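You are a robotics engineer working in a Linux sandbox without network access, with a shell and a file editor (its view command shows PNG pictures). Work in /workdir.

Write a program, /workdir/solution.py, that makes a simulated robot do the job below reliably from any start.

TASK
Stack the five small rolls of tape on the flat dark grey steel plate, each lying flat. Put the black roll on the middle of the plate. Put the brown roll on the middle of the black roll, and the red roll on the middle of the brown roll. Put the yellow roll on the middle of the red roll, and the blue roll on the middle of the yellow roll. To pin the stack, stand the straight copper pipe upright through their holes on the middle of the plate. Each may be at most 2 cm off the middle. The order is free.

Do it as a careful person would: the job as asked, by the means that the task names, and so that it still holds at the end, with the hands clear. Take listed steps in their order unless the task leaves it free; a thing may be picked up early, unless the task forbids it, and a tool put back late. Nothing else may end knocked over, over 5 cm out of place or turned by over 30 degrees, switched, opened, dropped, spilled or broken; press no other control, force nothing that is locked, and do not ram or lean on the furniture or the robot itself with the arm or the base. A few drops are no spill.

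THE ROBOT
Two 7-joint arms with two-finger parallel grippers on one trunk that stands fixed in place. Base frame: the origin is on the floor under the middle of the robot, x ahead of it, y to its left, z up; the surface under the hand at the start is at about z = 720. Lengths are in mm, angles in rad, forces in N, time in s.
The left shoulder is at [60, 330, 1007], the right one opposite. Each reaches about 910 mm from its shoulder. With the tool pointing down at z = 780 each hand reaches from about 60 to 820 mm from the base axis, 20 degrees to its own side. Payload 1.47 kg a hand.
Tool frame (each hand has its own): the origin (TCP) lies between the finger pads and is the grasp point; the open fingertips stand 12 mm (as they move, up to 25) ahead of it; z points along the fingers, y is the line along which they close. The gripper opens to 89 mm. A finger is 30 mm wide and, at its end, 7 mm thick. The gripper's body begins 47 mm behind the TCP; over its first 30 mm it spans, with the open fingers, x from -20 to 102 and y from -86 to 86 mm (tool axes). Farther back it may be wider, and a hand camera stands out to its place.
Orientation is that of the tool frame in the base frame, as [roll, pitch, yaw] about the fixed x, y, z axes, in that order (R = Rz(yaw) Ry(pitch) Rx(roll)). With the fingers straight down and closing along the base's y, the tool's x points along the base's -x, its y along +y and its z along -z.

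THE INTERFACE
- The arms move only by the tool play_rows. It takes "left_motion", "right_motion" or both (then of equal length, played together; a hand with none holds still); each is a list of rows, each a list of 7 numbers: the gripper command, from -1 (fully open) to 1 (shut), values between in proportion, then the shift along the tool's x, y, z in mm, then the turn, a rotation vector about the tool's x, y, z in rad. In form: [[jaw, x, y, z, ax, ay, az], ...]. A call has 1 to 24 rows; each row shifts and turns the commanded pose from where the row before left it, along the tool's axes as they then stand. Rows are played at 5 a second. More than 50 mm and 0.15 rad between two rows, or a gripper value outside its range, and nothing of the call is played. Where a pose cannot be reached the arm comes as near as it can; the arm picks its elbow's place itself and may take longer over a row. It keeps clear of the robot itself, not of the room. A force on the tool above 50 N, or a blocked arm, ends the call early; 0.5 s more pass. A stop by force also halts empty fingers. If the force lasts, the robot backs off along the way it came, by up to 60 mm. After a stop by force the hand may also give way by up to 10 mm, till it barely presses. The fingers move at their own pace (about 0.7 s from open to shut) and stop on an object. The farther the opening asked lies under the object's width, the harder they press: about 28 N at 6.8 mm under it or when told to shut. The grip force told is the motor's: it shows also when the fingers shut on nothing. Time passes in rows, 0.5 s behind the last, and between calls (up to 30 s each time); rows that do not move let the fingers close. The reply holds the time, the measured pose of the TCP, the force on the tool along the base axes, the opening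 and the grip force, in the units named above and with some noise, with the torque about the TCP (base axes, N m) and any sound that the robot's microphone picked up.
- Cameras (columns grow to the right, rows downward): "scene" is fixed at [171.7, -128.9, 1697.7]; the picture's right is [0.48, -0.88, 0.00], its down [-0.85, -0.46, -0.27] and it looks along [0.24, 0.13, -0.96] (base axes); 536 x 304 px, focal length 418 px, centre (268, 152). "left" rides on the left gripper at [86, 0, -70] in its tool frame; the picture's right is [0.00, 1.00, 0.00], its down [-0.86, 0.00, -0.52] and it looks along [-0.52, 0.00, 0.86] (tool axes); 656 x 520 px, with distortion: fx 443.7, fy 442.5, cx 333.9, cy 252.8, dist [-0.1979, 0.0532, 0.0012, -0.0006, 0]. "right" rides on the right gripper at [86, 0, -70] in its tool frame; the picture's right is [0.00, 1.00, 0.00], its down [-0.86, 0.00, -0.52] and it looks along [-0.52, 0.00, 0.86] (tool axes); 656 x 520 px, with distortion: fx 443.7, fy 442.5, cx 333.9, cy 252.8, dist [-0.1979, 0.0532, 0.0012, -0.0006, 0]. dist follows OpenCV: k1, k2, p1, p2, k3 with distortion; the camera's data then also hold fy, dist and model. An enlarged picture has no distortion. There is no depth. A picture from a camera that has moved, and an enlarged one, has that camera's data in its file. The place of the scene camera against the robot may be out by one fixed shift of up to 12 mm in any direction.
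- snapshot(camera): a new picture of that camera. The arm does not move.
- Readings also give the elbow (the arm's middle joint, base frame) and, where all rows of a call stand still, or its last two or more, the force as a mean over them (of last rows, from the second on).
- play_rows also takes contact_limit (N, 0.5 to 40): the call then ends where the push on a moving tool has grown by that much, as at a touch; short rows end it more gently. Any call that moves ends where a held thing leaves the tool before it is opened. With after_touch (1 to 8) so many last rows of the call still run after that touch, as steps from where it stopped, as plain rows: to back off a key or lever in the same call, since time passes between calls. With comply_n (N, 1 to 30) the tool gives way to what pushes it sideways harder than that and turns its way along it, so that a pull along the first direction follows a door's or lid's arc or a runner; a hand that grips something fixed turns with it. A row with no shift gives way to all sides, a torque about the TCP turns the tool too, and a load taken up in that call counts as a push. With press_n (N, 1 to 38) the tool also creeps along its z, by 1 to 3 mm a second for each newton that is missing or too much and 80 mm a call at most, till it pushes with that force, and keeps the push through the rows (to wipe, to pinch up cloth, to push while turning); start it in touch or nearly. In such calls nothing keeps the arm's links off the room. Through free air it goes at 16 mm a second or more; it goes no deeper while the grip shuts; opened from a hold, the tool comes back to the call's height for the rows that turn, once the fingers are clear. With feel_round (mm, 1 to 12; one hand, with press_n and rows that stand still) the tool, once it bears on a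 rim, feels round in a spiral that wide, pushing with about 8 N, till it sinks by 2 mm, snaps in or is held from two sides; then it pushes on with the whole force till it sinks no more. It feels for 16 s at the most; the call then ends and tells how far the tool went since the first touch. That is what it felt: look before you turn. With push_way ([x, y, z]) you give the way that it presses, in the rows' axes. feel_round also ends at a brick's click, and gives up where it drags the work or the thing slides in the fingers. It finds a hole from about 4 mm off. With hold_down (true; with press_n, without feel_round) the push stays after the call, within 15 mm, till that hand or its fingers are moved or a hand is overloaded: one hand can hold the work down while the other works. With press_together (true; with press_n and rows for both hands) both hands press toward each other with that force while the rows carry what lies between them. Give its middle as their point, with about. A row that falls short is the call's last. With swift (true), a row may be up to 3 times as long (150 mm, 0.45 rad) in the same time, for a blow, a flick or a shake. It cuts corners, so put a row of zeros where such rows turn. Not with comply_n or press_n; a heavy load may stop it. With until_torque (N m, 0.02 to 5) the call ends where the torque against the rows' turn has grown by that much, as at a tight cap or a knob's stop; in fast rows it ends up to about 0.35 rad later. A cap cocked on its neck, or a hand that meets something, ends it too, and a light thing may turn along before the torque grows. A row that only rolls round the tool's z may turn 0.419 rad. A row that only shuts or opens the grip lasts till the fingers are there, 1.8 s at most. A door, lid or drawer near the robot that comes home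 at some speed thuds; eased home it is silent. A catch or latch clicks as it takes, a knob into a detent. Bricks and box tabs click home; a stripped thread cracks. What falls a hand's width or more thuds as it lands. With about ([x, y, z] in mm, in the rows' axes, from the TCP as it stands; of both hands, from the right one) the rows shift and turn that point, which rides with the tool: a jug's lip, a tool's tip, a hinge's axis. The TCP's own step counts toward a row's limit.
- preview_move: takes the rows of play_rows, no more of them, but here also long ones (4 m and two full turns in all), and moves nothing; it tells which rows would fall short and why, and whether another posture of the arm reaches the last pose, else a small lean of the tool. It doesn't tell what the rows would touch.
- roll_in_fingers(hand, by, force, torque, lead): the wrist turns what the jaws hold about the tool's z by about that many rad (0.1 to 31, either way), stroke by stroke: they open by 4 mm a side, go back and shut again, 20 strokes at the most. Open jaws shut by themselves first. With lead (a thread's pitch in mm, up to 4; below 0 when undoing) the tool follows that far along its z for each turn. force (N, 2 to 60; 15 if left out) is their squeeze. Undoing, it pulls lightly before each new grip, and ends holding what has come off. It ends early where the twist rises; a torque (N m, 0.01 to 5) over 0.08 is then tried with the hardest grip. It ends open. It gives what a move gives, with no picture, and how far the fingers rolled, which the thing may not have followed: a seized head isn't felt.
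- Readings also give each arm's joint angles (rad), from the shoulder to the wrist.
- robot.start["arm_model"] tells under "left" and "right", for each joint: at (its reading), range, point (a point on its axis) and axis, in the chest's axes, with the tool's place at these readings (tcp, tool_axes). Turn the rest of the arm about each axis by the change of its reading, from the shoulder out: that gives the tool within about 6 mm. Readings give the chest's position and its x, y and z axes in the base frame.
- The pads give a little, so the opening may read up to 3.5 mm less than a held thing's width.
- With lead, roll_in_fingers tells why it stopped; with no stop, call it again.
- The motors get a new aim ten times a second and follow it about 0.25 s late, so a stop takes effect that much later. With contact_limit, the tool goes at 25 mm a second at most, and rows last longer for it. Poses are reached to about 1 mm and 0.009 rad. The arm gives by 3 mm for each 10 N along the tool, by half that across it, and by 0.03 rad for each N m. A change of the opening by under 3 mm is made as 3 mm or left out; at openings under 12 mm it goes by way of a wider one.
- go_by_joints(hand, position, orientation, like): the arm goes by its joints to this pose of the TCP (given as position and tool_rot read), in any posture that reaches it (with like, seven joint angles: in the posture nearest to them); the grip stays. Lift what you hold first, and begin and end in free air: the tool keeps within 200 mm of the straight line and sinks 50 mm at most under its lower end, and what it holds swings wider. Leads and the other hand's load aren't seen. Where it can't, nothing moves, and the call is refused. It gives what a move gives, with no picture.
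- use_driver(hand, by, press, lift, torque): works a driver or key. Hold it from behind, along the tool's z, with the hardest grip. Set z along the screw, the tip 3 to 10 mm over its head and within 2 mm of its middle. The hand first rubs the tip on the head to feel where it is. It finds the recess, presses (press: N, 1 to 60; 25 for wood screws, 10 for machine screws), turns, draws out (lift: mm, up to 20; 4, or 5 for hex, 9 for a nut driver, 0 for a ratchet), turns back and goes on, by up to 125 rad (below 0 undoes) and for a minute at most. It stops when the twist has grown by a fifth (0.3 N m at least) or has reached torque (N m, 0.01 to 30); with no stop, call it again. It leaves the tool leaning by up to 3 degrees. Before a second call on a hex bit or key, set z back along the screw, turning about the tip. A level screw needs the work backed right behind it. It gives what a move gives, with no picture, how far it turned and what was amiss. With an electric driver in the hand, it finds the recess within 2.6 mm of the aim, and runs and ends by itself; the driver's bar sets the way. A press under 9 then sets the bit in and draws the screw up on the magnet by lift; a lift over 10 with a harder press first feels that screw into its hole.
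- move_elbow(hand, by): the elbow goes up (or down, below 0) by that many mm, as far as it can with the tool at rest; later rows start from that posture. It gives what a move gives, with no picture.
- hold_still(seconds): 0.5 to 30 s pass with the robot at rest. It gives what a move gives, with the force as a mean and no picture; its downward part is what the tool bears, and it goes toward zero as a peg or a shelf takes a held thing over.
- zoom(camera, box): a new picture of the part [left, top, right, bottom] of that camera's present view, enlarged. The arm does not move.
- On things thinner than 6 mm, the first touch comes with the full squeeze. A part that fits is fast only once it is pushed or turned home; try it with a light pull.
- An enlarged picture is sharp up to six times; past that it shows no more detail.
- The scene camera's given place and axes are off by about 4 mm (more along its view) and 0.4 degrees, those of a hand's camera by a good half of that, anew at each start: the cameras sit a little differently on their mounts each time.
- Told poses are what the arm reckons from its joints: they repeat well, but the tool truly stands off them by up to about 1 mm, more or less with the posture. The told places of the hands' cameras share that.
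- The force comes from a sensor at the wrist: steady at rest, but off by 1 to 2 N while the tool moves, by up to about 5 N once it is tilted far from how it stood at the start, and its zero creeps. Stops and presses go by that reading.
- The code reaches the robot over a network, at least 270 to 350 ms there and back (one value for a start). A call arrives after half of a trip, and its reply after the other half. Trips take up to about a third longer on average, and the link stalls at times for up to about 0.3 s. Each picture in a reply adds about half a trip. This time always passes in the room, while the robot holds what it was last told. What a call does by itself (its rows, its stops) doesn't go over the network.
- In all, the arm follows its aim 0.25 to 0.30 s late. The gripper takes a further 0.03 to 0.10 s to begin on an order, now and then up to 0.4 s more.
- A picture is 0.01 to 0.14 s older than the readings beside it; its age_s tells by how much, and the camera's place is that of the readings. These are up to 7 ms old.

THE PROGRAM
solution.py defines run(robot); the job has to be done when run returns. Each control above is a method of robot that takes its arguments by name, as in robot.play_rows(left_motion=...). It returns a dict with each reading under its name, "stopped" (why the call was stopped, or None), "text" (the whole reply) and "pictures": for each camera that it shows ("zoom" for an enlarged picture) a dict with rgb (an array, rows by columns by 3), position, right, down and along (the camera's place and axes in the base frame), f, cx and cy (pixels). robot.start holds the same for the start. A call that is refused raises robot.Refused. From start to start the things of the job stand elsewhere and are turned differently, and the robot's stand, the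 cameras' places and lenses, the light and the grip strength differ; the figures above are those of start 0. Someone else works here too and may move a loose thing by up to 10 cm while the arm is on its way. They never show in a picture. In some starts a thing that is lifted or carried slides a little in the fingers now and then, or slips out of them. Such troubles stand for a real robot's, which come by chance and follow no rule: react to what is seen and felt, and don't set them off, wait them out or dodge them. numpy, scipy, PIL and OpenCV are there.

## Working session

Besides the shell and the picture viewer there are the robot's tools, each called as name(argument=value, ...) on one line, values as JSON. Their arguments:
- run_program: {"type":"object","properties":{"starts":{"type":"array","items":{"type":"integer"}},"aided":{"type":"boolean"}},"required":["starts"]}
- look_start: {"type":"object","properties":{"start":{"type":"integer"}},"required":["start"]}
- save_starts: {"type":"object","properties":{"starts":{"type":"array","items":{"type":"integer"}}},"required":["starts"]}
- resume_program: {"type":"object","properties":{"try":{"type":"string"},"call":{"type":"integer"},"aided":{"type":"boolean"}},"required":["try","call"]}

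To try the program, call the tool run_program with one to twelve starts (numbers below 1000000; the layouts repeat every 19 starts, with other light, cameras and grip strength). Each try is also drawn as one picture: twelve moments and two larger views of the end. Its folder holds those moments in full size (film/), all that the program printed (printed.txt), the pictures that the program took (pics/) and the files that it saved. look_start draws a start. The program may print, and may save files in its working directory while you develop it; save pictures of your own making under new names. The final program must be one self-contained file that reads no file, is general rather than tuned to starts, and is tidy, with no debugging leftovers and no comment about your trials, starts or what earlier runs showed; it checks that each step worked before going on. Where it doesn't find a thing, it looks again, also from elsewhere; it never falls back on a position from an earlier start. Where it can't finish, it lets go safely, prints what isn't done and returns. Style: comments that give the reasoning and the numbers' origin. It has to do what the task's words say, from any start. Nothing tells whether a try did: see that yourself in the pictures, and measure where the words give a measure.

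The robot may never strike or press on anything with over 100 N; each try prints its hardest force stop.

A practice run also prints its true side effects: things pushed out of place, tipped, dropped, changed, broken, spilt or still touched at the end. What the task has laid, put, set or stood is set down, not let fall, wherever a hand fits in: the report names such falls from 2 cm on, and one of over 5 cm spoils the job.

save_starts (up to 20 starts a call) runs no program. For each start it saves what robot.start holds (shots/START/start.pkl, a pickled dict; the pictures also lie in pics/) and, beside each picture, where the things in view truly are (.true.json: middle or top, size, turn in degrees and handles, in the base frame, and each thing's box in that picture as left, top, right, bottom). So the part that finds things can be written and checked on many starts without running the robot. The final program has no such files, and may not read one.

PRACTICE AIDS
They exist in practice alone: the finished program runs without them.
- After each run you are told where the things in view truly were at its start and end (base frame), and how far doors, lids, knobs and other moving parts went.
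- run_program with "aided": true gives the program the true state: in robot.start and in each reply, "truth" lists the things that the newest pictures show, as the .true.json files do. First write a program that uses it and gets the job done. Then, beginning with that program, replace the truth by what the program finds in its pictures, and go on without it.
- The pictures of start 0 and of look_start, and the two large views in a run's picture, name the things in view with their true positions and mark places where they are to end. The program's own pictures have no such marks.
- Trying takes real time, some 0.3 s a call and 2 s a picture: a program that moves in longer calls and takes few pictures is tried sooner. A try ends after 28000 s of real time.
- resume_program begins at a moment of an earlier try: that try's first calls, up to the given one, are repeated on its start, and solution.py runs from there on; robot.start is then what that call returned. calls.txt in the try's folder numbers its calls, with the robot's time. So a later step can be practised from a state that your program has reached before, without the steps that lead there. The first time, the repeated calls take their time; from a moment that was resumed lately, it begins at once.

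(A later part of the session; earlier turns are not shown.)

```bash
cd /workdir && cat src/f_job.py
```

```text
# ------------------------------------------------------------------------------------------- the job

# Survey stations: the camera's x and y, and the tool's azimuth in degrees. Each hand covers its half
# of the bench; the two azimuths let the calibration tell a shifted camera from a shifted roll.
STATIONS = {"right": ((420, -350, -40), (660, -380, -40), (660, -130, 40), (420, -120, 40)),
            "left": ((420, 50, -40), (660, 30, -40), (660, 270, 40), (420, 280, 40))}
STATION_SHIFTS = ((0, 0), (35, 60), (-35, -60))  # a repeated survey looks from elsewhere
STEREO_STEPS = ((0, 0, 0), (25, -43, 0), (-25, -43, 0))  # a station's three views in the camera's axes
SURVEY_HEIGHT = 1130.0  # of the camera; the fingers then pass 60 mm over a spray can
PIPE_HOVER = 30.0  # the pipe is lined up with its lower end this far over the stack
LOOK_RISE = 45.0  # the last look at a thing is taken this far over its grasp
AZIMUTHS = np.radians(np.arange(-180, 180, 10))
SURVEYS = 12  # so often the bench is looked over before the job is given up


def roll_grasp(top, azimuth, lean, normal=UP):
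    """The pose that holds a roll with this upper face, the pads ending 2 mm short of its lower face.

    Azimuth and lean are those of the hand once the roll has been turned flat."""
    return (top + normal * (2 + pad_drop(2 * ROLL_RADIUS, lean) - ROLL_HEIGHT),
            turn_onto(UP, normal) @ tool_axes(azimuth, lean))


def over_seat(position, axes):
    """A pose behind and above a roll's place, from which the camera sees that place past the held roll."""
    return position - 55 * heading(azimuth_of(axes)) + LOOK_RISE * UP, axes


def pipe_grasp(middle, way, lean, along):
    """The pose that takes the lying pipe so far from its middle, with the camera's side toward way."""
    position = middle + along * way + upper_side(way) * (1.5 + pad_drop(2 * PIPE_RADIUS, lean) - PIPE_RADIUS)
    return position, turn_onto(unit(level(way)), way) @ tool_axes(bearing(way), lean)


def quarter_turn(lean):
    """For a pipe that is taken by an end at this lean: where to take it, and the lean that stands it up.

    Only its last 30 mm stay over the stack, so the pads may cover 27.5 of them."""
    upright = lean - np.copysign(np.pi / 2, lean)
    return -np.sign(lean) * (PIPE_LENGTH / 2 + pad_drop(2 * PIPE_RADIUS, upright) - 27.5), upright


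def pipe_look(pipe, azimuth):
    """From 200 mm over the pipe, and a little ahead of it, both ends show past the fingers."""
    axes = tool_axes(azimuth, np.radians(15))
    return pipe["centre"] + 200 * UP + 30 * heading(azimuth) - axes @ CAMERA_AT, axes


def other(hand):
    return HANDS[1 - HANDS.index(hand)]


def best_plan(plans, cost):
    """Of (rating, plan) pairs, the plan that rates best less its cost, or None. Costs are slow to work out."""
    best_score, best = -np.inf, None
    for rating, plan in sorted(plans, key=lambda pair: -pair[0]):
        if rating <= best_score:
            break
        score = rating - cost(*plan)
        if score > best_score:
            best_score, best = score, plan
    return best


class Job:
    def __init__(self, robot):
        self.robot, self.arms, self.bench = robot, Arms(robot), Bench()
        self.knows_ceiling = False
        self.held = None  # the hand, the thing's name and width, its skin in tool axes, and where it came from
        self.misses = []  # hands and poses that met something or were out of reach

    # -- looking

    def look(self, hand):
        view = View(self.robot.snapshot(camera=hand)["pictures"][hand], hand)
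        view.correct(self.bench.calibration.error[hand])
        view.mask_fingers(self.arms.width(hand))
        return view

    def scan(self, stations):
        """Three pictures, 50 mm apart, from each station (the camera's place and the tool's axes) of each hand."""
        arms, triples = self.arms, []
        self.park_both()
        arms.opening = dict.fromkeys(HANDS, FULL_OPENING)
        for pair in zip(*(stations[hand] for hand in HANDS)):
            views = {hand: [] for hand in HANDS}
            for step in STEREO_STEPS:
                goals = [(eye + axes @ (CAMERA_AXES @ step - CAMERA_AT), axes) for eye, axes in pair]
                if not arms.play({hand: arms.sweep(hand, arms.aim[hand], goal) for hand, goal in zip(HANDS, goals)}):
                    raise Setback("a hand didn't get to its place in the survey")
                for hand in HANDS:
                    views[hand].append(self.look(hand))
            triples += views.values()
        return triples

    def survey(self, number):
        bench = self.bench
        if not self.knows_ceiling:
            # Looking ahead and 15 degrees down, the cameras see all that hangs as low as the wrists go.
            axes = tool_axes(0.0, LOOK_DOWN + np.radians(75))
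            triples = self.scan({hand: [(np.array([380.0, side * y, 1240.0]), axes) for y in (170, 300)]
                                 for hand, side in zip(HANDS, (1, -1))})
            bench.ceiling = ceiling_map([sweep_depths(views[0], views[1:]) for views in triples])
            self.knows_ceiling = True
        # The stereo steps and the camera's own body take up 70 mm ahead of a station.
        farthest = GRID[..., 0][bench.ceiling < SURVEY_HEIGHT + 50].min(initial=np.inf) - 70
        ahead, aside = STATION_SHIFTS[number % 3]
        bench.take_stock(self.scan({hand: [(np.array([min(x + ahead, farthest), y + aside, SURVEY_HEIGHT]),
                                            tool_axes(np.radians(degrees), LOOK_DOWN))
                                           for x, y, degrees in STATIONS[hand]] for hand in HANDS}))

    def sight_roll(self, view, colour):
        """The roll of this colour at or near its known place, or None."""
        known = self.bench.rolls[colour]
        rings = [fit_ring(view, known, reach=5.0)]
        if not (rings[0] and rings[0]["colour"] == colour and abs(rings[0]["excess"]) < 1.2):
            rings = find_rings(view, known[2], known, 140.0)
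        ring = next((ring for ring in rings if ring["colour"] == colour), None)
        if ring:
            self.bench.note(ring)
        return ring

    # -- choosing poses

    def rate(self, hand, poses, shape, obstacles):
        """How good these poses are for a hand: room first, then an easy wrist. None if they won't do."""
        arms, worst = self.arms, np.inf
        for position, axes in poses:
            twist = abs(wrap(azimuth_of(axes) - arms.outward(hand, position)))
            if not arms.reaches(hand, position, axes) or twist > np.radians(152):
                return None
            skin = arms.skin(hand, position, axes, shape)
            room = obstacles.clearance(skin)
            lift = max(obstacles.lift_needed(skin), LOOK_RISE)
            if (room < -8 or skin[:, 2].min() < TABLE or self.bench.headroom(skin) < lift
                    or not arms.reaches(hand, position + lift * UP, axes)):
                return None
            misses = sum(hand == who and np.linalg.norm(position - where) < 30
                         and Rot.from_matrix(axes.T @ how).magnitude() < 0.4 for who, where, how in self.misses)
            # A stretched arm has nothing in hand for corrections, and a folded one swings its elbow about.
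            stretch = np.linalg.norm(arms.wrist(hand, position, axes) - arms.shoulder[hand])
            strain = max(stretch - 580, 0) / 15 + max(210 - stretch, 0) / 15
            worst = min(worst, min(room, 15) + 0.2 * room - 2 * twist - strain - 25 * misses)
        return worst

    def route(self, hand, start, goal, shape, obstacles):
        """Poses from over one pose to over another, as high as the clutter asks; None if there's no way."""
        straight = self.arms.sweep(hand, start, goal)
        if self.held and "ring" in self.held:  # a roll is carried low, so that it hasn't far to fall
            straight = [(level(at) + min(start[0][2], goal[0][2]) * UP, axes) for at, axes in straight]
        arch = np.sin(np.linspace(0, np.pi, len(straight)))
        for bow in (0, 60, 120):  # toward the robot, to pass in front of what hangs over the bench
            poses = [(at - bow * share * heading(0), axes) for (at, axes), share in zip(straight, arch)]
            skins = [self.arms.skin(hand, *pose, shape) for pose in poses]
            z = np.array([at[2] for at, _ in poses])
            need = ndimage.maximum_filter1d(z + [max(obstacles.lift_needed(skin), 0) for skin in skins], 3)
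            lifts = np.minimum(np.maximum.accumulate(need), np.maximum.accumulate(need[::-1])[::-1]) - z
            if all(self.bench.headroom(skin) >= lift for skin, lift in zip(skins, lifts)):
                return [(at + lift * UP, axes) for (at, axes), lift in zip(poses, lifts)]
        return None

    def effort(self, hand, stops, shape, obstacles):
        """What it costs, in the ratings' units, to take the whole arm from its parking place through these
        poses and back; infinite if that can't be done."""
        arms, path = self.arms, []
        stops = [arms.parking(hand), *stops, arms.parking(hand)]
        for start, goal in zip(stops, stops[1:]):
            way = self.route(hand, start, goal, shape, obstacles)
            if way is None:
                return np.inf
            path += arms.sweep(hand, start, way[0]) + way + arms.sweep(hand, way[-1], goal)
        rest = arms.bones(other(hand), *arms.parking(other(hand)))
        foretold = all(gap(arms.bones(hand, *pose), rest) >= 150 for pose in path) and arms.foretell(hand, path)
        if not foretold or obstacles.clearance(foretold[0]) < 10 or self.bench.headroom(foretold[0]) < 0:
            return np.inf
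        # An easy posture has a gearing of 10 to 20. Far above that, the elbow may swing anywhere.
        return np.clip(foretold[1] - 20, 0, 100) / 10

    def best_azimuth(self, hand, azimuths, poses_at, shape, obstacles):
        """The best rating, and its azimuth, of the poses that a function gives for each azimuth."""
        rated = [(self.rate(hand, poses_at(azimuth), shape, obstacles), azimuth) for azimuth in azimuths]
        return max(((score, azimuth) for score, azimuth in rated if score is not None), default=(-np.inf, None))

    def plan_roll(self, colour, place):
        """The hand for carrying a roll to a place, and its azimuth and lean at either end.

        One lean for both ends lays the roll level."""
        bench, shape = self.bench, hand_points(ROLL_OPENING)
        top, normal, goal = bench.rolls[colour], bench.leaning.get(colour, UP), place + ROLL_HEIGHT * UP
        on_stack = top[2] > seat(0) + 9 and apart(top, bench.plate["centre"]) < 20
        at_place = bench.obstacles(colour, *bench.stack_parts())
        at_pick = at_place if on_stack else bench.obstacles(colour)
        leans = [20, 10, 30, 0, 38, -10]
        if place[2] == TABLE:  # only to be set aside: a steep lean gets at a roll beside something tall
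            leans += [46, 54, 62]
        if colour in bench.leaning:  # turning it flat from its edge takes the hand from one lean to the opposite
            leans += [-25, -36, -46, -54]
        plans = []
        for hand, degrees in itertools.product(HANDS, leans):
            # At a steeper lean the hand would meet the bench; the roll tips flat the rest of the way.
            lean, put_lean = np.radians([degrees, np.clip(degrees, -36, 46)])
            # A leaning roll is taken across its level diameter.
            azimuths = bearing(normal) + np.array([0, np.pi]) if colour in bench.leaning else AZIMUTHS
            pick, azimuth = self.best_azimuth(
                hand, azimuths, lambda a: [roll_grasp(top, a, lean, normal)], shape, at_pick)
            put, put_azimuth = self.best_azimuth(
                hand, AZIMUTHS, lambda a: [pose := roll_grasp(goal, a, put_lean), over_seat(*pose)], shape, at_place)
            # At about 20 degrees the camera has the roll in the middle of its picture.
            score = pick + put - abs(degrees - 20) / 8 - apart(top, self.arms.shoulder[hand]) / 150
            plans.append((score, (hand, (azimuth, lean), (put_azimuth, put_lean))))

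        def cost(hand, picking, putting):
            pick, put = roll_grasp(top, *picking, normal), roll_grasp(goal, *putting)
            return self.effort(hand, [pick, over_seat(*put), put], shape, at_pick)

        plan = best_plan(plans, cost)
        if not plan:
            raise Blocked(colour)
        return plan

    def plan_pipe_look(self, hand, azimuth):
        """A pose for the last look at the pipe, turned as little from the grasp's azimuth as may be; or None."""
        shape, obstacles = hand_points(PIPE_OPENING), self.bench.obstacles()
        looks = (pipe_look(self.bench.pipe, azimuth + turn) for turn in sorted(AZIMUTHS[::3], key=abs))
        return next((pose for pose in looks if (self.rate(hand, [pose], shape, obstacles) or 0) > 0), None)

    def plan_pin(self):
        """How to take the pipe by an end and stand it in the stack, or None.

        Gives the grasp (hand, pose of the last look, way, lean, place along the pipe), the tool's axes
        at the hole, and the onlooker's pose."""
        bench, shape, pipe = self.bench, hand_points(PIPE_OPENING), self.bench.pipe
        at_pick, at_hole = bench.obstacles("pipe"), bench.obstacles("pipe", *bench.stack_parts())
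        hole, plans = bench.stack_top(), []
        # A small lean lays the longest stretch of the pipe between the pads. Below 0 it leaves the
        # fingers pointing outward after the quarter turn, with no twist of the wrist.
        for hand, sign, degrees in itertools.product(HANDS, (1, -1), (-22, -15, -30, 22, 35, 50)):
            way, lean = sign * pipe["axis"], np.radians(degrees)
            along, upright = quarter_turn(lean)
            position, axes = pipe_grasp(pipe["centre"], way, lean, along)
            pick, look = self.rate(hand, [(position, axes)], shape, at_pick), self.plan_pipe_look(hand, bearing(way))
            if pick is None or look is None:
                continue
            tip = axes.T @ (pipe["centre"] + np.sign(lean) * way * PIPE_LENGTH / 2 - position)
            # Fingers that point back toward the shoulder would bend the wrist to its limit.
            for skew in np.radians(np.arange(-75, 76, 15)):
                turned = tool_axes(self.arms.outward(hand, hole) + skew + np.pi * (upright < 0), upright)
                poses = [(np.append(hole[:2], z) - turned @ tip, turned) for z in (seat(5) + PIPE_HOVER, seat(0))]
                put = self.rate(hand, poses, shape, at_hole)
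                if put is not None:
                    stops = [look, (position, axes), (position + bench.inward(pipe["centre"]), axes), *poses]
                    # The quarter turn is easiest with little twist of the wrist on top of it.
                    twist = abs(wrap(azimuth_of(turned) - azimuth_of(axes)))
                    score = pick + put - abs(skew) - 4 * twist - abs(degrees + 22) / 12
< truncated lines 255-429 >
...nch.leaning.get(colour, UP)
            position, axes = roll_grasp(planned, *picking, normal)
            self.travel(hand, position + LOOK_RISE * UP, axes)
            # A leaning roll may show the camera only its edge; it has just been seen in a survey.
            if colour not in bench.leaning and not self.sight_roll(self.look(hand), colour):
                self.rise(hand, 150.0)  # from this much higher the picture reaches over 100 mm to all sides
                if not self.sight_roll(self.look(hand), colour):
                    raise Setback(f"the {colour} roll is no longer where it was")
            elif apart(bench.rolls[colour], planned) < 6:
                top = bench.rolls[colour]
                skin = rod_points(top, top - ROLL_HEIGHT * normal, ROLL_RADIUS)
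                if self.take(hand, colour + " roll", 2 * ROLL_RADIUS, *roll_grasp(top, *picking, normal), skin):
                    at, turn = arms.pose(hand)
                    self.held["ring"] = turn.T @ (top - at), turn.T @ normal
                    del bench.rolls[colour]
                    bench.leaning.pop(colour, None)
                    return hand, putting
                if colour in bench.leaning:
                    break
        raise Setback(f"the {colour} roll couldn't be taken")

    def measure_held_roll(self, view):
        """Find how the roll sits in the fingers now; returns by how much its middle has moved in them."""
        at, axes = self.arms.pose(self.held["hand"])
        middle, normal = self.held["ring"]
        for ahead, sag in itertools.product((0, 6, -6), (0, 6, 12)):
            guess = at + axes @ middle + ahead * heading(azimuth_of(axes)) - sag * UP
            ring = fit_ring(view, guess, axes @ normal, reach=5.0, free=True)
            if ring and ring["support"] > 0.6:
                self.held["ring"] = axes.T @ (ring["centre"] - at), axes.T @ ring["axis"]
                return np.linalg.norm(self.held["ring"][0] - middle)
        raise Setback(f"the {self.held['name']} can't be made out in the fingers")

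    def pose_for_roll(self, place, axes):
        """The pose, near these axes, in which the held roll lies flat on a place."""
        middle, normal = self.held["ring"]
        if angle_between(axes @ normal, UP) > 0.025:  # less than that lays itself flat
            axes = turn_onto(axes @ normal, UP) @ axes
        return place + ROLL_HEIGHT * UP - axes @ middle, axes

    def set_roll_down(self, hand, colour, place, axes):
        """From over a place: line up, check the hold once more, touch down, let go and measure the result."""
        arms = self.arms
        for _ in range(4):
            position, axes = self.pose_for_roll(place, axes)
            over = np.append(position[:2], max(arms.aim[hand][0][2], position[2] + 5))
            self.move(hand, [(over, axes), (over, axes), (position + 5 * UP, axes)], 15.0)
            self.line_up(hand, position + 5 * UP, axes)
            if self.measure_held_roll(self.look(hand)) < 0.8:
                break
        left = self.lower(hand, 10.0, 1.0)
        if not 0.3 < left < 9:  # the touch is due after 5 mm, give or take the measuring errors
            raise Setback(f"the {colour} roll didn't touch down where it should")
        self.release()
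        self.bench.rolls[colour] = place + ROLL_HEIGHT * UP
        self.bench.moves[colour] += 1
        ring = self.sight_roll(self.look(hand), colour)
        if not ring or abs(ring["excess"]) > 0.6:
            raise Setback(f"the {colour} roll doesn't lie flat where it was put")
        return level(ring["centre"] - place)

    def sight_seat(self, view):
        """Check on the plate or the stack's top roll."""
        bench = self.bench
        if bench.stacked:
            if not self.sight_roll(view, ORDER[bench.stacked - 1]):
                raise Setback("the stack is no longer where it was")
        elif not plate_in_place(view, bench.plate):
            raise Setback("the plate is no longer where it was")

    def stack_next(self):
        bench, colour = self.bench, ORDER[self.bench.stacked]
        for _ in range(3):
            hand, putting = self.pick_roll(colour, bench.stack_top())
            position, axes = over_seat(*roll_grasp(bench.stack_top() + ROLL_HEIGHT * UP, *putting))
            # The plate's holes lie wide apart, so it's looked at from higher up than a roll.
            self.travel(hand, position + (0 if bench.stacked else 40) * UP, axes)
            view = self.look(hand)
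            self.sight_seat(view)
            self.measure_held_roll(view)
            offset = self.set_roll_down(hand, colour, bench.stack_top(), axes)
            # The holes leave the pipe 4 mm on each side, of which a roll may use up 2.5. The lowest
            # roll only has to be near the plate's middle: the others then follow it.
            if np.linalg.norm(offset) < (2.5 if bench.stacked else 6.0):
                bench.offsets[colour] = offset + bench.bore()
                bench.stacked += 1
                return
        raise Setback(f"the {colour} roll won't lie on the middle")

    def set_aside(self, colour):
        """Lay a roll flat on a free spot of the bench top, with room for the fingers round it."""
        bench = self.bench
        spot = bench.free_spot(bench.rolls[colour], ROLL_RADIUS + 35)
        _, putting = self.pick_roll(colour, spot)
        self.lay_down(*roll_grasp(spot + ROLL_HEIGHT * UP, *putting))
        bench.rolls[colour] = spot + ROLL_HEIGHT * UP
        bench.moves[colour] += 1

    def clear_up(self):
        """Set aside, from the top down, what leans, lies on another roll, or lies where the next roll is to go."""
        bench = self.bench
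        if bench.pipe and bench.stacked < 5 and bench.crowds_stack("pipe"):
            self.set_pipe_aside()
        for colour in sorted(set(bench.rolls) - set(ORDER[:bench.stacked]), key=lambda colour: -bench.rolls[colour][2]):
            in_the_way = colour != ORDER[bench.stacked] and bench.crowds_stack(colour)
            if in_the_way or colour in bench.leaning or not bench.lies_flat(bench.rolls[colour]):
                self.set_aside(colour)

    # -- the pipe

    def take_pipe(self, hand, look, way, lean, along):
        """Look at the pipe once more and take it. Returns False if it had moved, or wasn't caught."""
        arms, bench, planned = self.arms, self.bench, self.bench.pipe
        arms.opening[hand] = PIPE_OPENING
        self.travel(hand, *look)
        pipe = fit_lying_pipe(self.look(hand), planned["centre"], planned["axis"])
        if not pipe:
            self.rise(hand, 180.0)
            found = find_pipes(self.look(hand), planned["centre"], 200.0)
            if not found:
                raise Setback("the pipe is no longer where it was")
            bench.pipe = found[0]
            return False
        bench.pipe = pipe
        position, axes = pipe_grasp(pipe["centre"], pipe["axis"] * np.sign(pipe["axis"] @ way), lean, along)
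        self.travel(hand, position + LOOK_RISE * UP, axes)
        if not self.take(hand, "pipe", 2 * PIPE_RADIUS, position, axes, rod_points(*pipe_ends(pipe), PIPE_RADIUS)):
            return False
        at, turn = arms.pose(hand)
        far_end = pipe["axis"] * np.sign(pipe["axis"] @ (pipe["centre"] - at))
        self.held["pipe"] = turn.T @ (pipe["centre"] - at), turn.T @ far_end
        bench.pipe = None
        return True

    def set_pipe_aside(self):
        for _ in range(3):
            self.park_both()
            grasp, (position, axes) = self.plan_pipe_aside()
            if self.take_pipe(*grasp):
                middle, way = self.held["pipe"]
                self.lay_down(position, axes)
                self.bench.pipe = dict(centre=np.append((position + axes @ middle)[:2], TABLE + PIPE_RADIUS),
                                       axis=unit(level(axes @ way)))
                return
        raise Setback("the pipe couldn't be taken")

    def pick_pipe(self):
        """Take the pipe by an end; returns the hand, its axes at the hole, and the onlooker's pose."""
        for _ in range(5):
            self.park_both()
            plan = self.plan_pin()
            if not plan:  # neither end is free
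                self.set_pipe_aside()
                continue
            (hand, *grasp), turned, onlooker = plan
            inward = self.bench.inward(self.bench.pipe["centre"])
            if self.take_pipe(hand, *grasp):
                # A pipe rolls, so it's brought well over the bench before it's lifted and turned.
                position, axes = self.arms.aim[hand]
                self.travel(hand, position + inward, axes, down=False)
                return hand, turned, onlooker
        raise Setback("the pipe couldn't be taken")

    def pose_for_pipe(self, tip, axes):
        """The pose, near these axes, in which the held pipe hangs plumb with its lower end at a point."""
        middle, way = self.held["pipe"]
        axes = turn_onto(axes @ way, -UP) @ axes
        return tip - axes @ (middle + way * PIPE_LENGTH / 2), axes

    def measure_held_pipe(self, view, reach):
        """Find how the pipe hangs, in the onlooker's view. The pads fix it along their closing line."""
        at, axes = self.arms.pose(self.held["hand"])
        top = self.bench.rolls[ORDER[-1]]
        ring = fit_ring(view, top, reach=5.0)
        if not ring or apart(ring["centre"], top) > 5:
            raise Setback("the stack is no longer where it was")
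        # Shifting the view sideways till the top roll is where it is known to be cancels the view's error.
        aside = unit(np.cross(UP, top - view.position))
        view.position = view.position + aside * ((top - ring["centre"]) @ aside)
        middle, way = self.held["pipe"]
        centre, axis = at + axes @ middle, axes @ way
        for window in (reach, 3.0):
            sides = fit_pipe_sides(view, centre, axis, span=(-25.0, 56.0), reach=window)  # under the fingers
            if not sides:
                raise Setback("the pipe can't be made out in the fingers")
            centre, axis = meet_plane(view, *sides, at, axes[:, 1])
        self.held["pipe"] = axes.T @ (centre - at), axes.T @ axis
        return centre + axis * PIPE_LENGTH / 2, axis

    def pin(self):
        arms, bench = self.arms, self.bench
        hand, axes, onlooker = self.pick_pipe()
        self.travel(hand, *self.pose_for_pipe(bench.stack_top() + PIPE_HOVER * UP, axes))
        self.travel(other(hand), *onlooker)
        # If it catches on a rim twice, some measure is off: it's then tried 3 mm to each side.
        for aside in [np.zeros(3)] * 2 + [3 * heading(azimuth_of(axes) + k * np.pi / 2) for k in (1, 3, 0, 2)]:
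            over = bench.stack_top() + aside + PIPE_HOVER * UP
            for count in range(5):
                position, axes = self.pose_for_pipe(over, axes)
                self.move(hand, [(position, axes)], 20.0)
                self.line_up(hand, position, axes)
                tip, way = self.measure_held_pipe(self.look(other(hand)), 6.0 if count else 20.0)
                if apart(tip, over) < 1.2 and angle_between(way, -UP) < 0.015:
                    break
            hover = arms.aim[hand]
            # The lowest roll's rim lies 18 mm over the plate: a touch before the last 13 is a rim. From
            # there it goes slowly, and the touch may be early or late if the pipe has slid in the fingers.
            left = self.lower(hand, tip[2] - seat(0) - 12, 4.0)
            if left < 2 and self.lower(hand, 22.0, 1.2) > 0.5:
                break
            self.move(hand, [hover], 10.0)
        else:
            # The roll whose rim it last met is out of line, so the stack is built anew from there.
            bench.stacked = int(np.clip(round((left + 12) / ROLL_HEIGHT) - 1, 0, 4))
            raise Setback("the pipe won't go down through the holes")
        self.release()
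        bench.pinned = pipe_stands_out(self.look(other(hand)), bench.stack_top())
        if not bench.pinned:
            raise Setback("the pipe doesn't show over the stack")

    def look_for_pin(self):
        """With no pipe on the bench, see from the side whether it stands in the stack."""
        for hand in HANDS:
            self.park_both()
            line = self.bench.stack_top() - self.arms.shoulder[hand]
            onlooker = self.plan_onlooker(hand, line, self.arms.bones(other(hand), *self.arms.parking(other(hand))))
            if onlooker and not self.bench.pinned:
                self.travel(hand, *onlooker)
                self.bench.pinned = pipe_stands_out(self.look(hand), self.bench.stack_top())

    # -- the whole

    def missing(self):
        bench = self.bench
        return (["plate"] * (not bench.plate) + ["pipe"] * (not bench.pipe)
                + [colour + " roll" for colour in ORDER if colour not in bench.rolls])

    def advance(self):
        """Take the next step of the job."""
        bench = self.bench
        if bench.plate:
            self.clear_up()
            if bench.stacked < 5 and ORDER[bench.stacked] in bench.rolls:
                return self.stack_next()
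            if bench.stacked == 5 and bench.pipe:
                return self.pin()
            if bench.stacked == 5:
                self.look_for_pin()
        if not bench.pinned:
            raise Setback("not found: " + ", ".join(self.missing()))

    def work(self):
        """Do as much as the things that were found allow."""
        bench = self.bench
        for _ in range(16):  # enough to build the stack, take it down, build it again and pin it
            try:
                self.advance()
            except Blocked as blocked:
                if bench.stacked and bench.crowds_stack(blocked.name):
                    # The stack stands in the hand's way, so it comes down roll by roll till the thing is free.
                    bench.stacked -= 1
                    self.set_aside(ORDER[bench.stacked])
                elif blocked.name in ORDER:
                    self.set_aside(blocked.name)
                else:
                    raise
            if bench.pinned:
                return
        raise Setback("the job isn't getting on")


def run(robot):
    job = Job(robot)
    job.arms.draw_in()
    for number in range(SURVEYS):
        try:
            job.survey(number)
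            job.work()
            break
        except (Setback, robot.Refused, ValueError) as trouble:  # a fit that has no solution raises the last
            print("Setback:", trouble)
            job.let_go()
    try:
        job.park_both()
    except (Setback, robot.Refused) as trouble:
        print("At the end:", trouble)
    bench = job.bench
    undone = [f"the {colour} roll isn't stacked" for colour in ORDER[bench.stacked:]]
    undone += ["the pipe isn't standing in the stack"] * (not bench.pinned)
    print("Not done: " + "; ".join(undone) if undone else "Done: five rolls stacked and pinned.")
```

```bash
cd /workdir && sed -n 250,435p src/f_job.py
```

```text
                if put is not None:
                    stops = [look, (position, axes), (position + bench.inward(pipe["centre"]), axes), *poses]
                    # The quarter turn is easiest with little twist of the wrist on top of it.
                    twist = abs(wrap(azimuth_of(turned) - azimuth_of(axes)))
                    score = pick + put - abs(skew) - 4 * twist - abs(degrees + 22) / 12
                    plans.append((score, ((hand, look, way, lean, along), stops)))
        while plan := best_plan(plans, lambda grasp, stops: self.effort(grasp[0], stops, shape, at_hole)):
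            grasp, stops = plan
            turned, bones = stops[-1][1], np.concatenate([self.arms.bones(grasp[0], *pose) for pose in stops[-2:]])
            onlooker = self.plan_onlooker(other(grasp[0]), turned[:, 1], bones)
            if onlooker:
                return grasp, turned, onlooker
            plans = [pair for pair in plans if pair[1] is not plan]
        return None

    def plan_pipe_aside(self):
        """How to take the pipe anywhere along its length and lay it in the open: the grasp, and the pose there."""
        bench, shape, plans = self.bench, hand_points(PIPE_OPENING), []
        # The fingers need 25 mm more than half the pipe's length, at whichever end they take it next.
        spot = bench.free_spot(bench.pipe["centre"], PIPE_LENGTH / 2 + 25) + PIPE_RADIUS * UP
        obstacles = bench.obstacles("pipe")
        for hand, sign, degrees, along in itertools.product(HANDS, (1, -1), (0, 20, -20, 40), (0, 25, -25, 50, -50)):
            way, lean = sign * bench.pipe["axis"], np.radians(degrees)
            pose = pipe_grasp(bench.pipe["centre"], way, lean, along)
            pick, look = self.rate(hand, [pose], shape, obstacles), self.plan_pipe_look(hand, bearing(way))
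            if pick is not None and look is not None:
                put, azimuth = self.best_azimuth(
                    hand, AZIMUTHS, lambda a: [pipe_grasp(spot, heading(a), lean, along)], shape, obstacles)
                if azimuth is not None:
                    stops = [look, pose, pipe_grasp(spot, heading(azimuth), lean, along)]
                    plans.append((pick + put - abs(along) / 25, ((hand, look, way, lean, along), stops)))
        plan = best_plan(plans, lambda grasp, stops: self.effort(grasp[0], stops, shape, obstacles))
        if not plan:
            raise Blocked("pipe")
        return plan[0], plan[1][-1]

    def plan_onlooker(self, hand, line, bones):
        """A pose that looks at the stack's top from the side, along a line, clear of the other arm's bones."""
        shape, obstacles, plans = hand_points(FULL_OPENING), self.bench.obstacles(), []
        for side, skew, rise, flipped in itertools.product((1, -1), (0, 12, -12, 24, -24), (44, 36, 52), (0, 1)):
            toward = bearing(side * line) + np.radians(skew)
            slant = np.radians(90 - rise)
            # From 320 mm away the picture holds the hole and the whole pipe, at 0.7 mm a pixel.
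            eye = self.bench.stack_top() + 50 * UP + 320 * (heading(toward) * np.sin(slant) + UP * np.cos(slant))
            axes = tool_axes(toward + np.pi, LOOK_DOWN + slant) if flipped else tool_axes(toward, LOOK_DOWN - slant)
            position = eye - axes @ CAMERA_AT
            score = self.rate(hand, [(position, axes)], shape, obstacles)
            if score is not None and gap(self.arms.bones(hand, position, axes), bones) > 150:
                plans.append((score - abs(skew) / 4 - abs(rise - 44) / 8, (position, axes)))
        return best_plan(plans, lambda *pose: self.effort(hand, [pose], shape, obstacles))

    # -- moving

    def shape(self, hand):
        """The skin of the hand and of what it holds, in tool axes."""
        shape = hand_points(self.arms.width(hand))
        return np.concatenate([shape, self.held["skin"]]) if self.held and self.held["hand"] == hand else shape

    def move(self, hand, path, step=40.0, touch=None):
        """Follow a path that should be free. A miss is noted, so that the next plan avoids that pose."""
        arrived = self.arms.play({hand: path}, step, touch)
        self.check_hold()
        if not arrived:
            self.misses.append((hand, *path[-1]))
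            raise Setback(f"the {hand} hand didn't get to {np.round(path[-1][0])}")

    def travel(self, hand, position, axes, down=True):
        """Go up as far as the clutter asks, across, and down; the way down is felt for where room is short."""
        arms, obstacles, shape = self.arms, self.bench.obstacles(), self.shape(hand)
        path = self.route(hand, arms.aim[hand], (position, axes), shape, obstacles)
        if path is None:
            self.misses.append((hand, position, axes))
            raise Setback(f"the {hand} hand has no way to {np.round(position)}")
        tight = obstacles.clearance(arms.skin(hand, position, axes, shape)) < 15
        # The arm lags behind its rows and would cut the two corners, so each gets a row at rest.
        self.move(hand, path[:1] + path + path[-1:] + [(position, axes)] * (down and not tight))
        if down and tight:
            self.move(hand, [(position, axes)], 5.0, touch=7.0)

    def rise(self, hand, by, step=40.0, touch=None):
        """Go straight up by so much, or as far as what hangs over the bench allows."""
        room = self.bench.headroom(self.arms.skin(hand, *self.arms.aim[hand], self.shape(hand)))
        self.arms.shift(hand, np.clip(room, 0, by) * UP, step, touch)

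    def park(self, hand):
        """Go to the parking place and into the posture that all plans begin from."""
        arms = self.arms
        for _ in range(5):
            try:
                if np.linalg.norm(arms.aim[hand][0] - arms.parking(hand)[0]) > 10:
                    self.travel(hand, *arms.parking(hand))
                return arms.straighten(hand)
            except Setback:
                # Up and toward the shoulder leads away from the things, and eases the joints.
                self.rise(hand, 30.0, 5.0, touch=7.0)
                arms.shift(hand, 40 * unit(level(arms.shoulder[hand] - arms.aim[hand][0])), 5.0, touch=7.0)
        raise Setback(f"the {hand} hand can't get back to its parking place")

    def park_both(self):
        """The higher hand goes first: the other may be under it."""
        for hand in sorted(HANDS, key=lambda hand: -self.arms.aim[hand][0][2]):
            self.park(hand)

    def lower(self, hand, depth, step):
        """Go straight down by depth at most, till something is touched; returns how far is left."""
        floor = self.arms.pose(hand)[0][2] - depth
        self.arms.shift(hand, -depth * UP, step, touch=4.0)  # twice the sensor's error in motion
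        self.check_hold()
        return self.arms.pose(hand)[0][2] - floor

    def line_up(self, hand, position, axes, within=0.7):
        """Bring the tool onto a pose near by; one move alone may end 1.5 mm off."""
        for _ in range(3):
            now, now_axes = self.arms.pose(hand)
            if np.linalg.norm(now - position) < within and Rot.from_matrix(now_axes.T @ axes).magnitude() < within / 70:
                break
            self.arms.trim(hand, position, axes)
            self.check_hold()

    def check_hold(self):
        # The pads give by up to 3.5 mm.
        if self.held and abs(self.arms.width(self.held["hand"]) - self.held["width"] + 1.5) > 4.5:
            raise Setback(f"the {self.held['name']} isn't held as it should be")

    def take(self, hand, name, width, position, axes, skin):
        """Go down round a thing and shut. Returns False, with the hand raised again, if that failed."""
        arms = self.arms
        self.line_up(hand, np.append(position[:2], arms.pose(hand)[0][2]), axes, 1.2)
        left = self.lower(hand, arms.pose(hand)[0][2] - position[2], 5.0)
        opening = arms.opening[hand]
        if left < 3:
            self.line_up(hand, position, axes, 1.6)
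            arms.grip(hand, 0)
            if abs(arms.width(hand) - width + 1.5) < 4.5:
                at, turn = arms.pose(hand)
                self.held = dict(hand=hand, name=name, width=width, skin=(skin - at) @ turn, home=(at, turn),
                                 opening=opening)
                return True
            arms.grip(hand, opening)
        self.misses.append((hand, position, axes))
        arms.shift(hand, LOOK_RISE * UP)
        return False

    def release(self):
        hand = self.held["hand"]
        self.arms.grip(hand, self.held["opening"])
        self.held = None
        self.arms.shift(hand, (LOOK_RISE + 10) * UP, 15.0)

    def lay_down(self, position, axes):
        """Carry what is held to about this pose, feel for the bench and let go."""
        hand = self.held["hand"]
        self.travel(hand, position + 25 * UP, axes)
        self.lower(hand, 35.0, 3.0)
        self.release()

    def let_go(self):
        """After a setback: lay what is still held where it came from, or else down where the hand is."""
        if self.held and self.arms.width(self.held["hand"]) > 10:
            hand = self.held["hand"]
            self.held["width"] = self.arms.width(hand)
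            try:
                self.lay_down(*self.held["home"])
            except (Setback, self.robot.Refused) as trouble:
                print("While laying it back:", trouble)
                if self.held and self.arms.width(hand) > 10:
                    self.arms.shift(hand, (TABLE + 15 - self.arms.pose(hand)[0][2]) * UP, 3.0, touch=4.0)
        if self.held:
            self.release()

    # -- the rolls

    def pick_roll(self, colour, place):
        """Take a roll so that it can be put on a place; returns the hand, and its azimuth and lean for there."""
        arms, bench = self.arms, self.bench
        for _ in range(5):
            self.park_both()
            hand, picking, putting = self.plan_roll(colour, place)
            arms.opening[hand] = ROLL_OPENING
            planned, normal = bench.rolls[colour], bench.leaning.get(colour, UP)
            position, axes = roll_grasp(planned, *picking, normal)
            self.travel(hand, position + LOOK_RISE * UP, axes)
            # A leaning roll may show the camera only its edge; it has just been seen in a survey.
            if colour not in bench.leaning and not self.sight_roll(self.look(hand), colour):
                self.rise(hand, 150.0)  # from this much higher the picture reaches over 100 mm to all sides
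                if not self.sight_roll(self.look(hand), colour):
```

```bash
cd /workdir && sed -n 140,250p runs/015_start7/dbg.txt | cut -c1-230; cat runs/015_start7/printed.txt | tail -20
```

```text
  452 take (right, blue roll, 58.00, [363.1, -165.4, 745.6], az40/lean10, arr) -> True
  456 travel (right, [564.9, -57.6, 875.4], az30/lean10) -> None j [0.62, 0.33, -0.13, 1.95, 0.07, 0.69, -0.07] elbow 1268
   pic 81 call 212 right
  456 sight_roll (., yellow) -> {centre:[613.5, -29.9, 804.8], axis:[0.0, 0.0, 1.0], radius:17.83, excess:-0.03, support:0.97, colour:yellow} TRUE [613.0, -30.0, 796.0] 0
  456 measure_held_roll (.) -> 0.64 mid [-0.5, -0.2, 7.7] tilt 0.43 world [565.1, -56.9, 858.4] (TRUE, [564.0, -57.0, 858.0], 0) w 57.70
   pic 82 call 217 right
  463 measure_held_roll (.) -> 0.36 mid [-0.5, -0.4, 7.4] tilt 0.65 world [613.4, -29.8, 819.4] (TRUE, [613.0, -30.0, 819.0], 0) w 57.70
   STOP call 218 stopped in row 9 (right hand): the force on the tool changed by as much as 
  466 lower (right, 10.00, 1.00) -> 5.60
   pic 83 call 221 right
  470 sight_roll (., blue) -> {centre:[613.1, -29.9, 823.0], axis:[0.0, 0.0, 1.0], radius:17.96, excess:0.10, support:1.00, colour:blue} TRUE [613.0, -30.0, 814.0] 0
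  470 set_roll_down (right, blue, [612.7, -30.4, 804.8], az30/lean10) -> [0.46, 0.54, 0.0]
  474 travel (right, [440.0, -329.9, 1060.0], az0/lean31) -> None j [0.29, -0.78, -0.24, 2.61, -0.3, 0.76, 0.22] elbow 1252
  476 straighten (right) -> None j [-0.0, -0.75, 0.01, 2.62, 0.0, 0.74, 0.0] [-102.9, -329.0, 1256.1]
  476 plan_pin () -> ((left, ([630.3, -48.9, 853.1], az30/lean15), [-0.01, 1.0, 0.0], -0.38, 55.77), az27/lean68, ([654.4, -187.4, 1019.8], az105/lean69))
  484 travel (left, [630.3, -48.9, 853.1], az30/lean15) -> None j [0.34, 0.86, 0.51, 1.24, -0.7, 1.12, 1.52] elbow 1165
   pic 84 call 226 left
  492 travel (left, [661.0, 25.8, 807.3], az90/lean-22) -> None j [-0.06, 0.88, 0.6, 1.45, -0.13, 0.78, 1.98] elbow 1160
  494 lower (left, 46.10, 5.00) -> -0.20
  497 take (left, pipe, 22.00, [661.0, 25.8, 762.3], az90/lean-22, arr) -> True
  497 take_pipe (left, ([630.3, -48.9, 853.1], az30/lean15), [-0.01, 1.0, 0.0], -0.38, 55.77) -> True
  500 travel (left, [660.1, 27.3, 761.4], az90/lean-22) -> None j [-0.08, 0.79, 0.63, 1.42, -0.1, 0.89, 1.99] elbow 1183
 ! travel (left, [594.9, -38.9, 968.5], az27/lean68) -> the left hand has no way to [595. -39. 968.]
  506 travel (left, [660.6, 25.5, 787.7], az90/lean-22) -> None j [-0.04, 0.91, 0.57, 1.44, -0.12, 0.75, 1.96] elbow 1152
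   STOP call 235 stopped in row 12 (left hand): the force on the tool changed by as much as 
  509 lower (left, 35.00, 3.00) -> 8.20
  513 lay_down ([660.6, 25.5, 762.7], az90/lean-22) -> None
  513 let_go () -> None
  518 travel (left, [440.0, 330.1, 1060.0], az0/lean31) -> None j [-0.18, -0.77, 0.15, 2.62, 0.18, 0.75, -0.13] elbow 1253
  519 straighten (left) -> None j [0.0, -0.76, -0.0, 2.62, 0.0, 0.74, 0.0] [-104.0, 330.3, 1255.9]
  558 survey (2) -> None {blue:[613.3, -29.5, 823.0], black:[612.2, -29.6, 750.2], brown:[612.9, -30.2, 768.4], red:[613.0, -29.4, 786.6], yellow:[613.8, -29.1, 804.8]} {centre:[611.3, -29.3, 732.0], turn:1.26, score:3.77} {centre
  592 travel (left, [440.0, 330.1, 1060.0], az0/lean31) -> None j [0.63, -0.87, -0.5, 2.58, -0.62, 0.88, 0.47] elbow 1232
  594 straighten (left) -> None j [0.0, -0.75, -0.0, 2.62, 0.0, 0.74, -0.0] [-102.0, 330.1, 1257.0]
  597 travel (right, [440.0, -329.9, 1060.0], az0/lean31) -> None j [-0.46, -0.82, 0.38, 2.6, 0.47, 0.82, -0.36] elbow 1243
  599 straighten (right) -> None j [-0.0, -0.75, 0.0, 2.62, 0.0, 0.74, 0.0] [-102.1, -329.9, 1257.0]
  599 plan_pin () -> ((left, ([634.7, -50.0, 853.1], az30/lean15), [0.01, 1.0, 0.0], -0.38, 55.77), az-3/lean68, ([603.1, -211.1, 995.7], az87/lean77))
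  607 travel (left, [634.7, -50.0, 853.1], az30/lean15) -> None j [0.35, 0.87, 0.5, 1.21, -0.7, 1.13, 1.5] elbow 1161
   pic 109 call 282 left
  614 travel (left, [663.4, 24.0, 807.3], az90/lean-22) -> None j [-0.05, 0.89, 0.6, 1.43, -0.14, 0.79, 1.98] elbow 1157
  617 lower (left, 46.30, 5.00) -> 0.40
  620 take (left, pipe, 22.00, [663.4, 24.0, 762.3], az90/lean-22, arr) -> True
  620 take_pipe (left, ([634.7, -50.0, 853.1], az30/lean15), [0.01, 1.0, 0.0], -0.38, 55.77) -> True
  622 travel (left, [661.7, 24.2, 760.6], az90/lean-22) -> None j [-0.08, 0.8, 0.64, 1.4, -0.1, 0.9, 1.99] elbow 1180
 ! travel (left, [593.6, -29.0, 969.1], az-3/lean68) -> the left hand has no way to [594. -29. 969.]
  629 travel (left, [663.4, 24.4, 787.3], az90/lean-22) -> None j [-0.04, 0.92, 0.58, 1.43, -0.12, 0.76, 1.95] elbow 1149
   STOP call 291 stopped in row 12 (left hand): the force on the tool changed by as much as 
  632 lower (left, 35.00, 3.00) -> 8.20
  636 lay_down ([663.4, 24.4, 762.3], az90/lean-22) -> None
  636 let_go () -> None
  641 travel (left, [440.0, 330.1, 1060.0], az0/lean31) -> None j [-0.15, -0.77, 0.13, 2.62, 0.15, 0.75, -0.11] elbow 1254
  678 survey (3) -> None {blue:[613.2, -29.7, 823.0], black:[612.2, -29.6, 750.2], brown:[612.9, -30.2, 768.4], red:[613.0, -29.4, 786.6], yellow:[613.8, -29.1, 804.8]} {centre:[611.3, -29.3, 732.0], turn:1.26, score:3.77} {centre
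  712 travel (left, [440.0, 330.1, 1060.0], az0/lean31) -> None j [0.42, -0.81, -0.34, 2.61, -0.44, 0.8, 0.33] elbow 1245
  714 straighten (left) -> None j [-0.0, -0.76, 0.0, 2.62, -0.0, 0.74, 0.0] [-103.0, 329.0, 1256.1]
  718 travel (right, [440.0, -329.9, 1060.0], az0/lean31) -> None j [-0.44, -0.82, 0.36, 2.6, 0.44, 0.81, -0.34] elbow 1244
  719 straighten (right) -> None j [0.0, -0.76, 0.0, 2.62, -0.0, 0.74, 0.01] [-103.1, -330.1, 1255.9]
  719 plan_pin () -> ((left, ([647.8, -2.2, 853.1], az-60/lean15), [-0.0, -1.0, -0.0], 0.38, -55.77), az-153/lean-68, ([654.6, -187.2, 1019.8], az105/lean69))
  728 travel (left, [647.8, -2.2, 853.1], az-60/lean15) -> None j [0.38, 0.66, 0.13, 1.52, 0.1, 0.75, -0.64] elbow 1206
   pic 134 call 337 left
  735 travel (left, [665.6, 23.3, 807.3], az-90/lean22) -> None j [0.13, 0.83, 0.33, 1.42, 0.17, 0.8, -1.34] elbow 1169
  738 lower (left, 45.50, 5.00) -> 0.30
  740 take (left, pipe, 22.00, [665.6, 23.3, 762.3], az-90/lean22, arr) -> True
  740 take_pipe (left, ([647.8, -2.2, 853.1], az-60/lean15), [-0.0, -1.0, -0.0], 0.38, -55.77) -> True
  743 travel (left, [666.8, 24.4, 761.5], az-91/lean22) -> None j [0.13, 0.75, 0.34, 1.37, 0.16, 0.92, -1.3] elbow 1187
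 ! travel (left, [595.0, -38.8, 968.6], az-153/lean-68) -> the left hand has no way to [595. -39. 969.]
  749 travel (left, [665.3, 23.2, 787.7], az-91/lean22) -> None j [0.15, 0.86, 0.32, 1.41, 0.18, 0.78, -1.35] elbow 1161
   STOP call 346 stopped in row 11 (left hand): the force on the tool changed by as much as 
  752 lower (left, 35.00, 3.00) -> 9.50
  756 lay_down ([665.3, 23.2, 762.7], az-91/lean22) -> None
  756 let_go () -> None
  761 travel (left, [440.0, 330.1, 1060.0], az0/lean31) -> None j [-0.32, -0.78, 0.27, 2.61, 0.33, 0.78, -0.26] elbow 1251
  762 straighten (left) -> None j [0.0, -0.75, -0.0, 2.62, -0.0, 0.74, -0.0] [-101.9, 331.0, 1256.9]
  799 survey (4) -> None {blue:[613.2, -29.6, 823.0], black:[611.4, -29.8, 750.2], brown:[612.1, -30.3, 768.4], red:[612.2, -29.6, 786.6], yellow:[613.0, -29.3, 804.8]} {centre:[610.5, -29.4, 732.0], turn:1.22, score:3.48} {centre
  833 travel (left, [440.0, 330.1, 1060.0], az0/lean31) -> None j [0.5, -0.83, -0.41, 2.6, -0.51, 0.83, 0.39] elbow 1241
  835 straighten (left) -> None j [-0.0, -0.76, -0.0, 2.62, 0.01, 0.74, -0.01] [-102.9, 329.9, 1256.2]
  838 travel (right, [440.0, -329.9, 1060.0], az0/lean31) -> None j [-0.44, -0.81, 0.36, 2.6, 0.44, 0.81, -0.34] elbow 1245
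  840 straighten (right) -> None j [0.0, -0.76, -0.0, 2.62, 0.0, 0.74, 0.0] [-103.0, -331.1, 1255.9]
  840 plan_pin () -> ((left, ([646.7, -2.8, 853.1], az-60/lean15), [-0.0, -1.0, -0.0], 0.87, -61.29), az-153/lean-40, ([654.6, -187.2, 1019.8], az105/lean69))
  849 travel (left, [646.7, -2.8, 853.1], az-60/lean15) -> None j [0.37, 0.67, 0.13, 1.51, 0.08, 0.76, -0.63] elbow 1205
   pic 159 call 393 left
  856 travel (left, [664.3, 27.9, 806.1], az-90/lean50) -> None j [-0.24, 0.96, 0.68, 1.54, 0.52, 0.68, -1.81] elbow 1142
  860 lower (left, 43.44, 5.00) -> -0.46
  862 take (left, pipe, 22.00, [664.3, 27.9, 761.1], az-90/lean50, arr) -> True
  862 take_pipe (left, ([646.7, -2.8, 853.1], az-60/lean15), [-0.0, -1.0, -0.0], 0.87, -61.29) -> True
  864 travel (left, [663.5, 25.8, 762.6], az-91/lean50) -> None j [-0.25, 0.84, 0.68, 1.55, 0.53, 0.75, -1.75] elbow 1173
  869 travel (left, [597.0, -38.4, 974.7], az-153/lean-40) -> None j [0.48, 0.5, 0.4, 1.54, -0.98, 1.14, -1.41] elbow 1241
  874 travel (right, [654.6, -187.2, 1019.8], az105/lean69) -> None j [2.4, -1.09, -1.96, 1.21, 0.23, 1.46, -1.69] elbow 1125
  880 measure_held_pipe (., 20.00) -> ([614.5, -28.3, 852.3], [-0.01, -0.0, -1.0]) ([24.5, 0.0, 60.4], [0.66, -0.0, 0.75]) (TRUE, [614.0, -29.0, 915.0], 1)
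  883 measure_held_pipe (., 6.00) -> ([613.0, -30.0, 852.7], [0.0, 0.0, -1.0]) ([24.5, -0.0, 60.5], [0.66, -0.0, 0.75]) (TRUE, [611.0, -31.0, 915.0], 1)
  891 lower (left, 108.69, 4.00) -> -0.01
   STOP call 412 stopped in row 13 (left hand): the force on the tool changed by as much as 
  894 lower (left, 22.00, 1.20) -> 9.90
  903 travel (right, [440.0, -329.9, 1060.0], az0/lean31) -> None j [-0.03, -0.76, 0.03, 2.62, 0.03, 0.74, -0.02] elbow 1256
  911 travel (left, [440.0, 330.1, 1060.0], az0/lean31) -> None j [-0.21, -0.77, 0.18, 2.62, 0.21, 0.76, -0.16] elbow 1253
  913 straighten (left) -> None j [-0.01, -0.76, 0.01, 2.62, 0.01, 0.74, -0.01] [-103.0, 327.0, 1256.0]
end 912.60 calls 419 pics 162
Setback: mess made
Setback: the left hand has no way to [595. -39. 968.]
Setback: the left hand has no way to [594. -29. 969.]
Setback: the left hand has no way to [595. -39. 969.]
Done: five rolls stacked and pinned.
```

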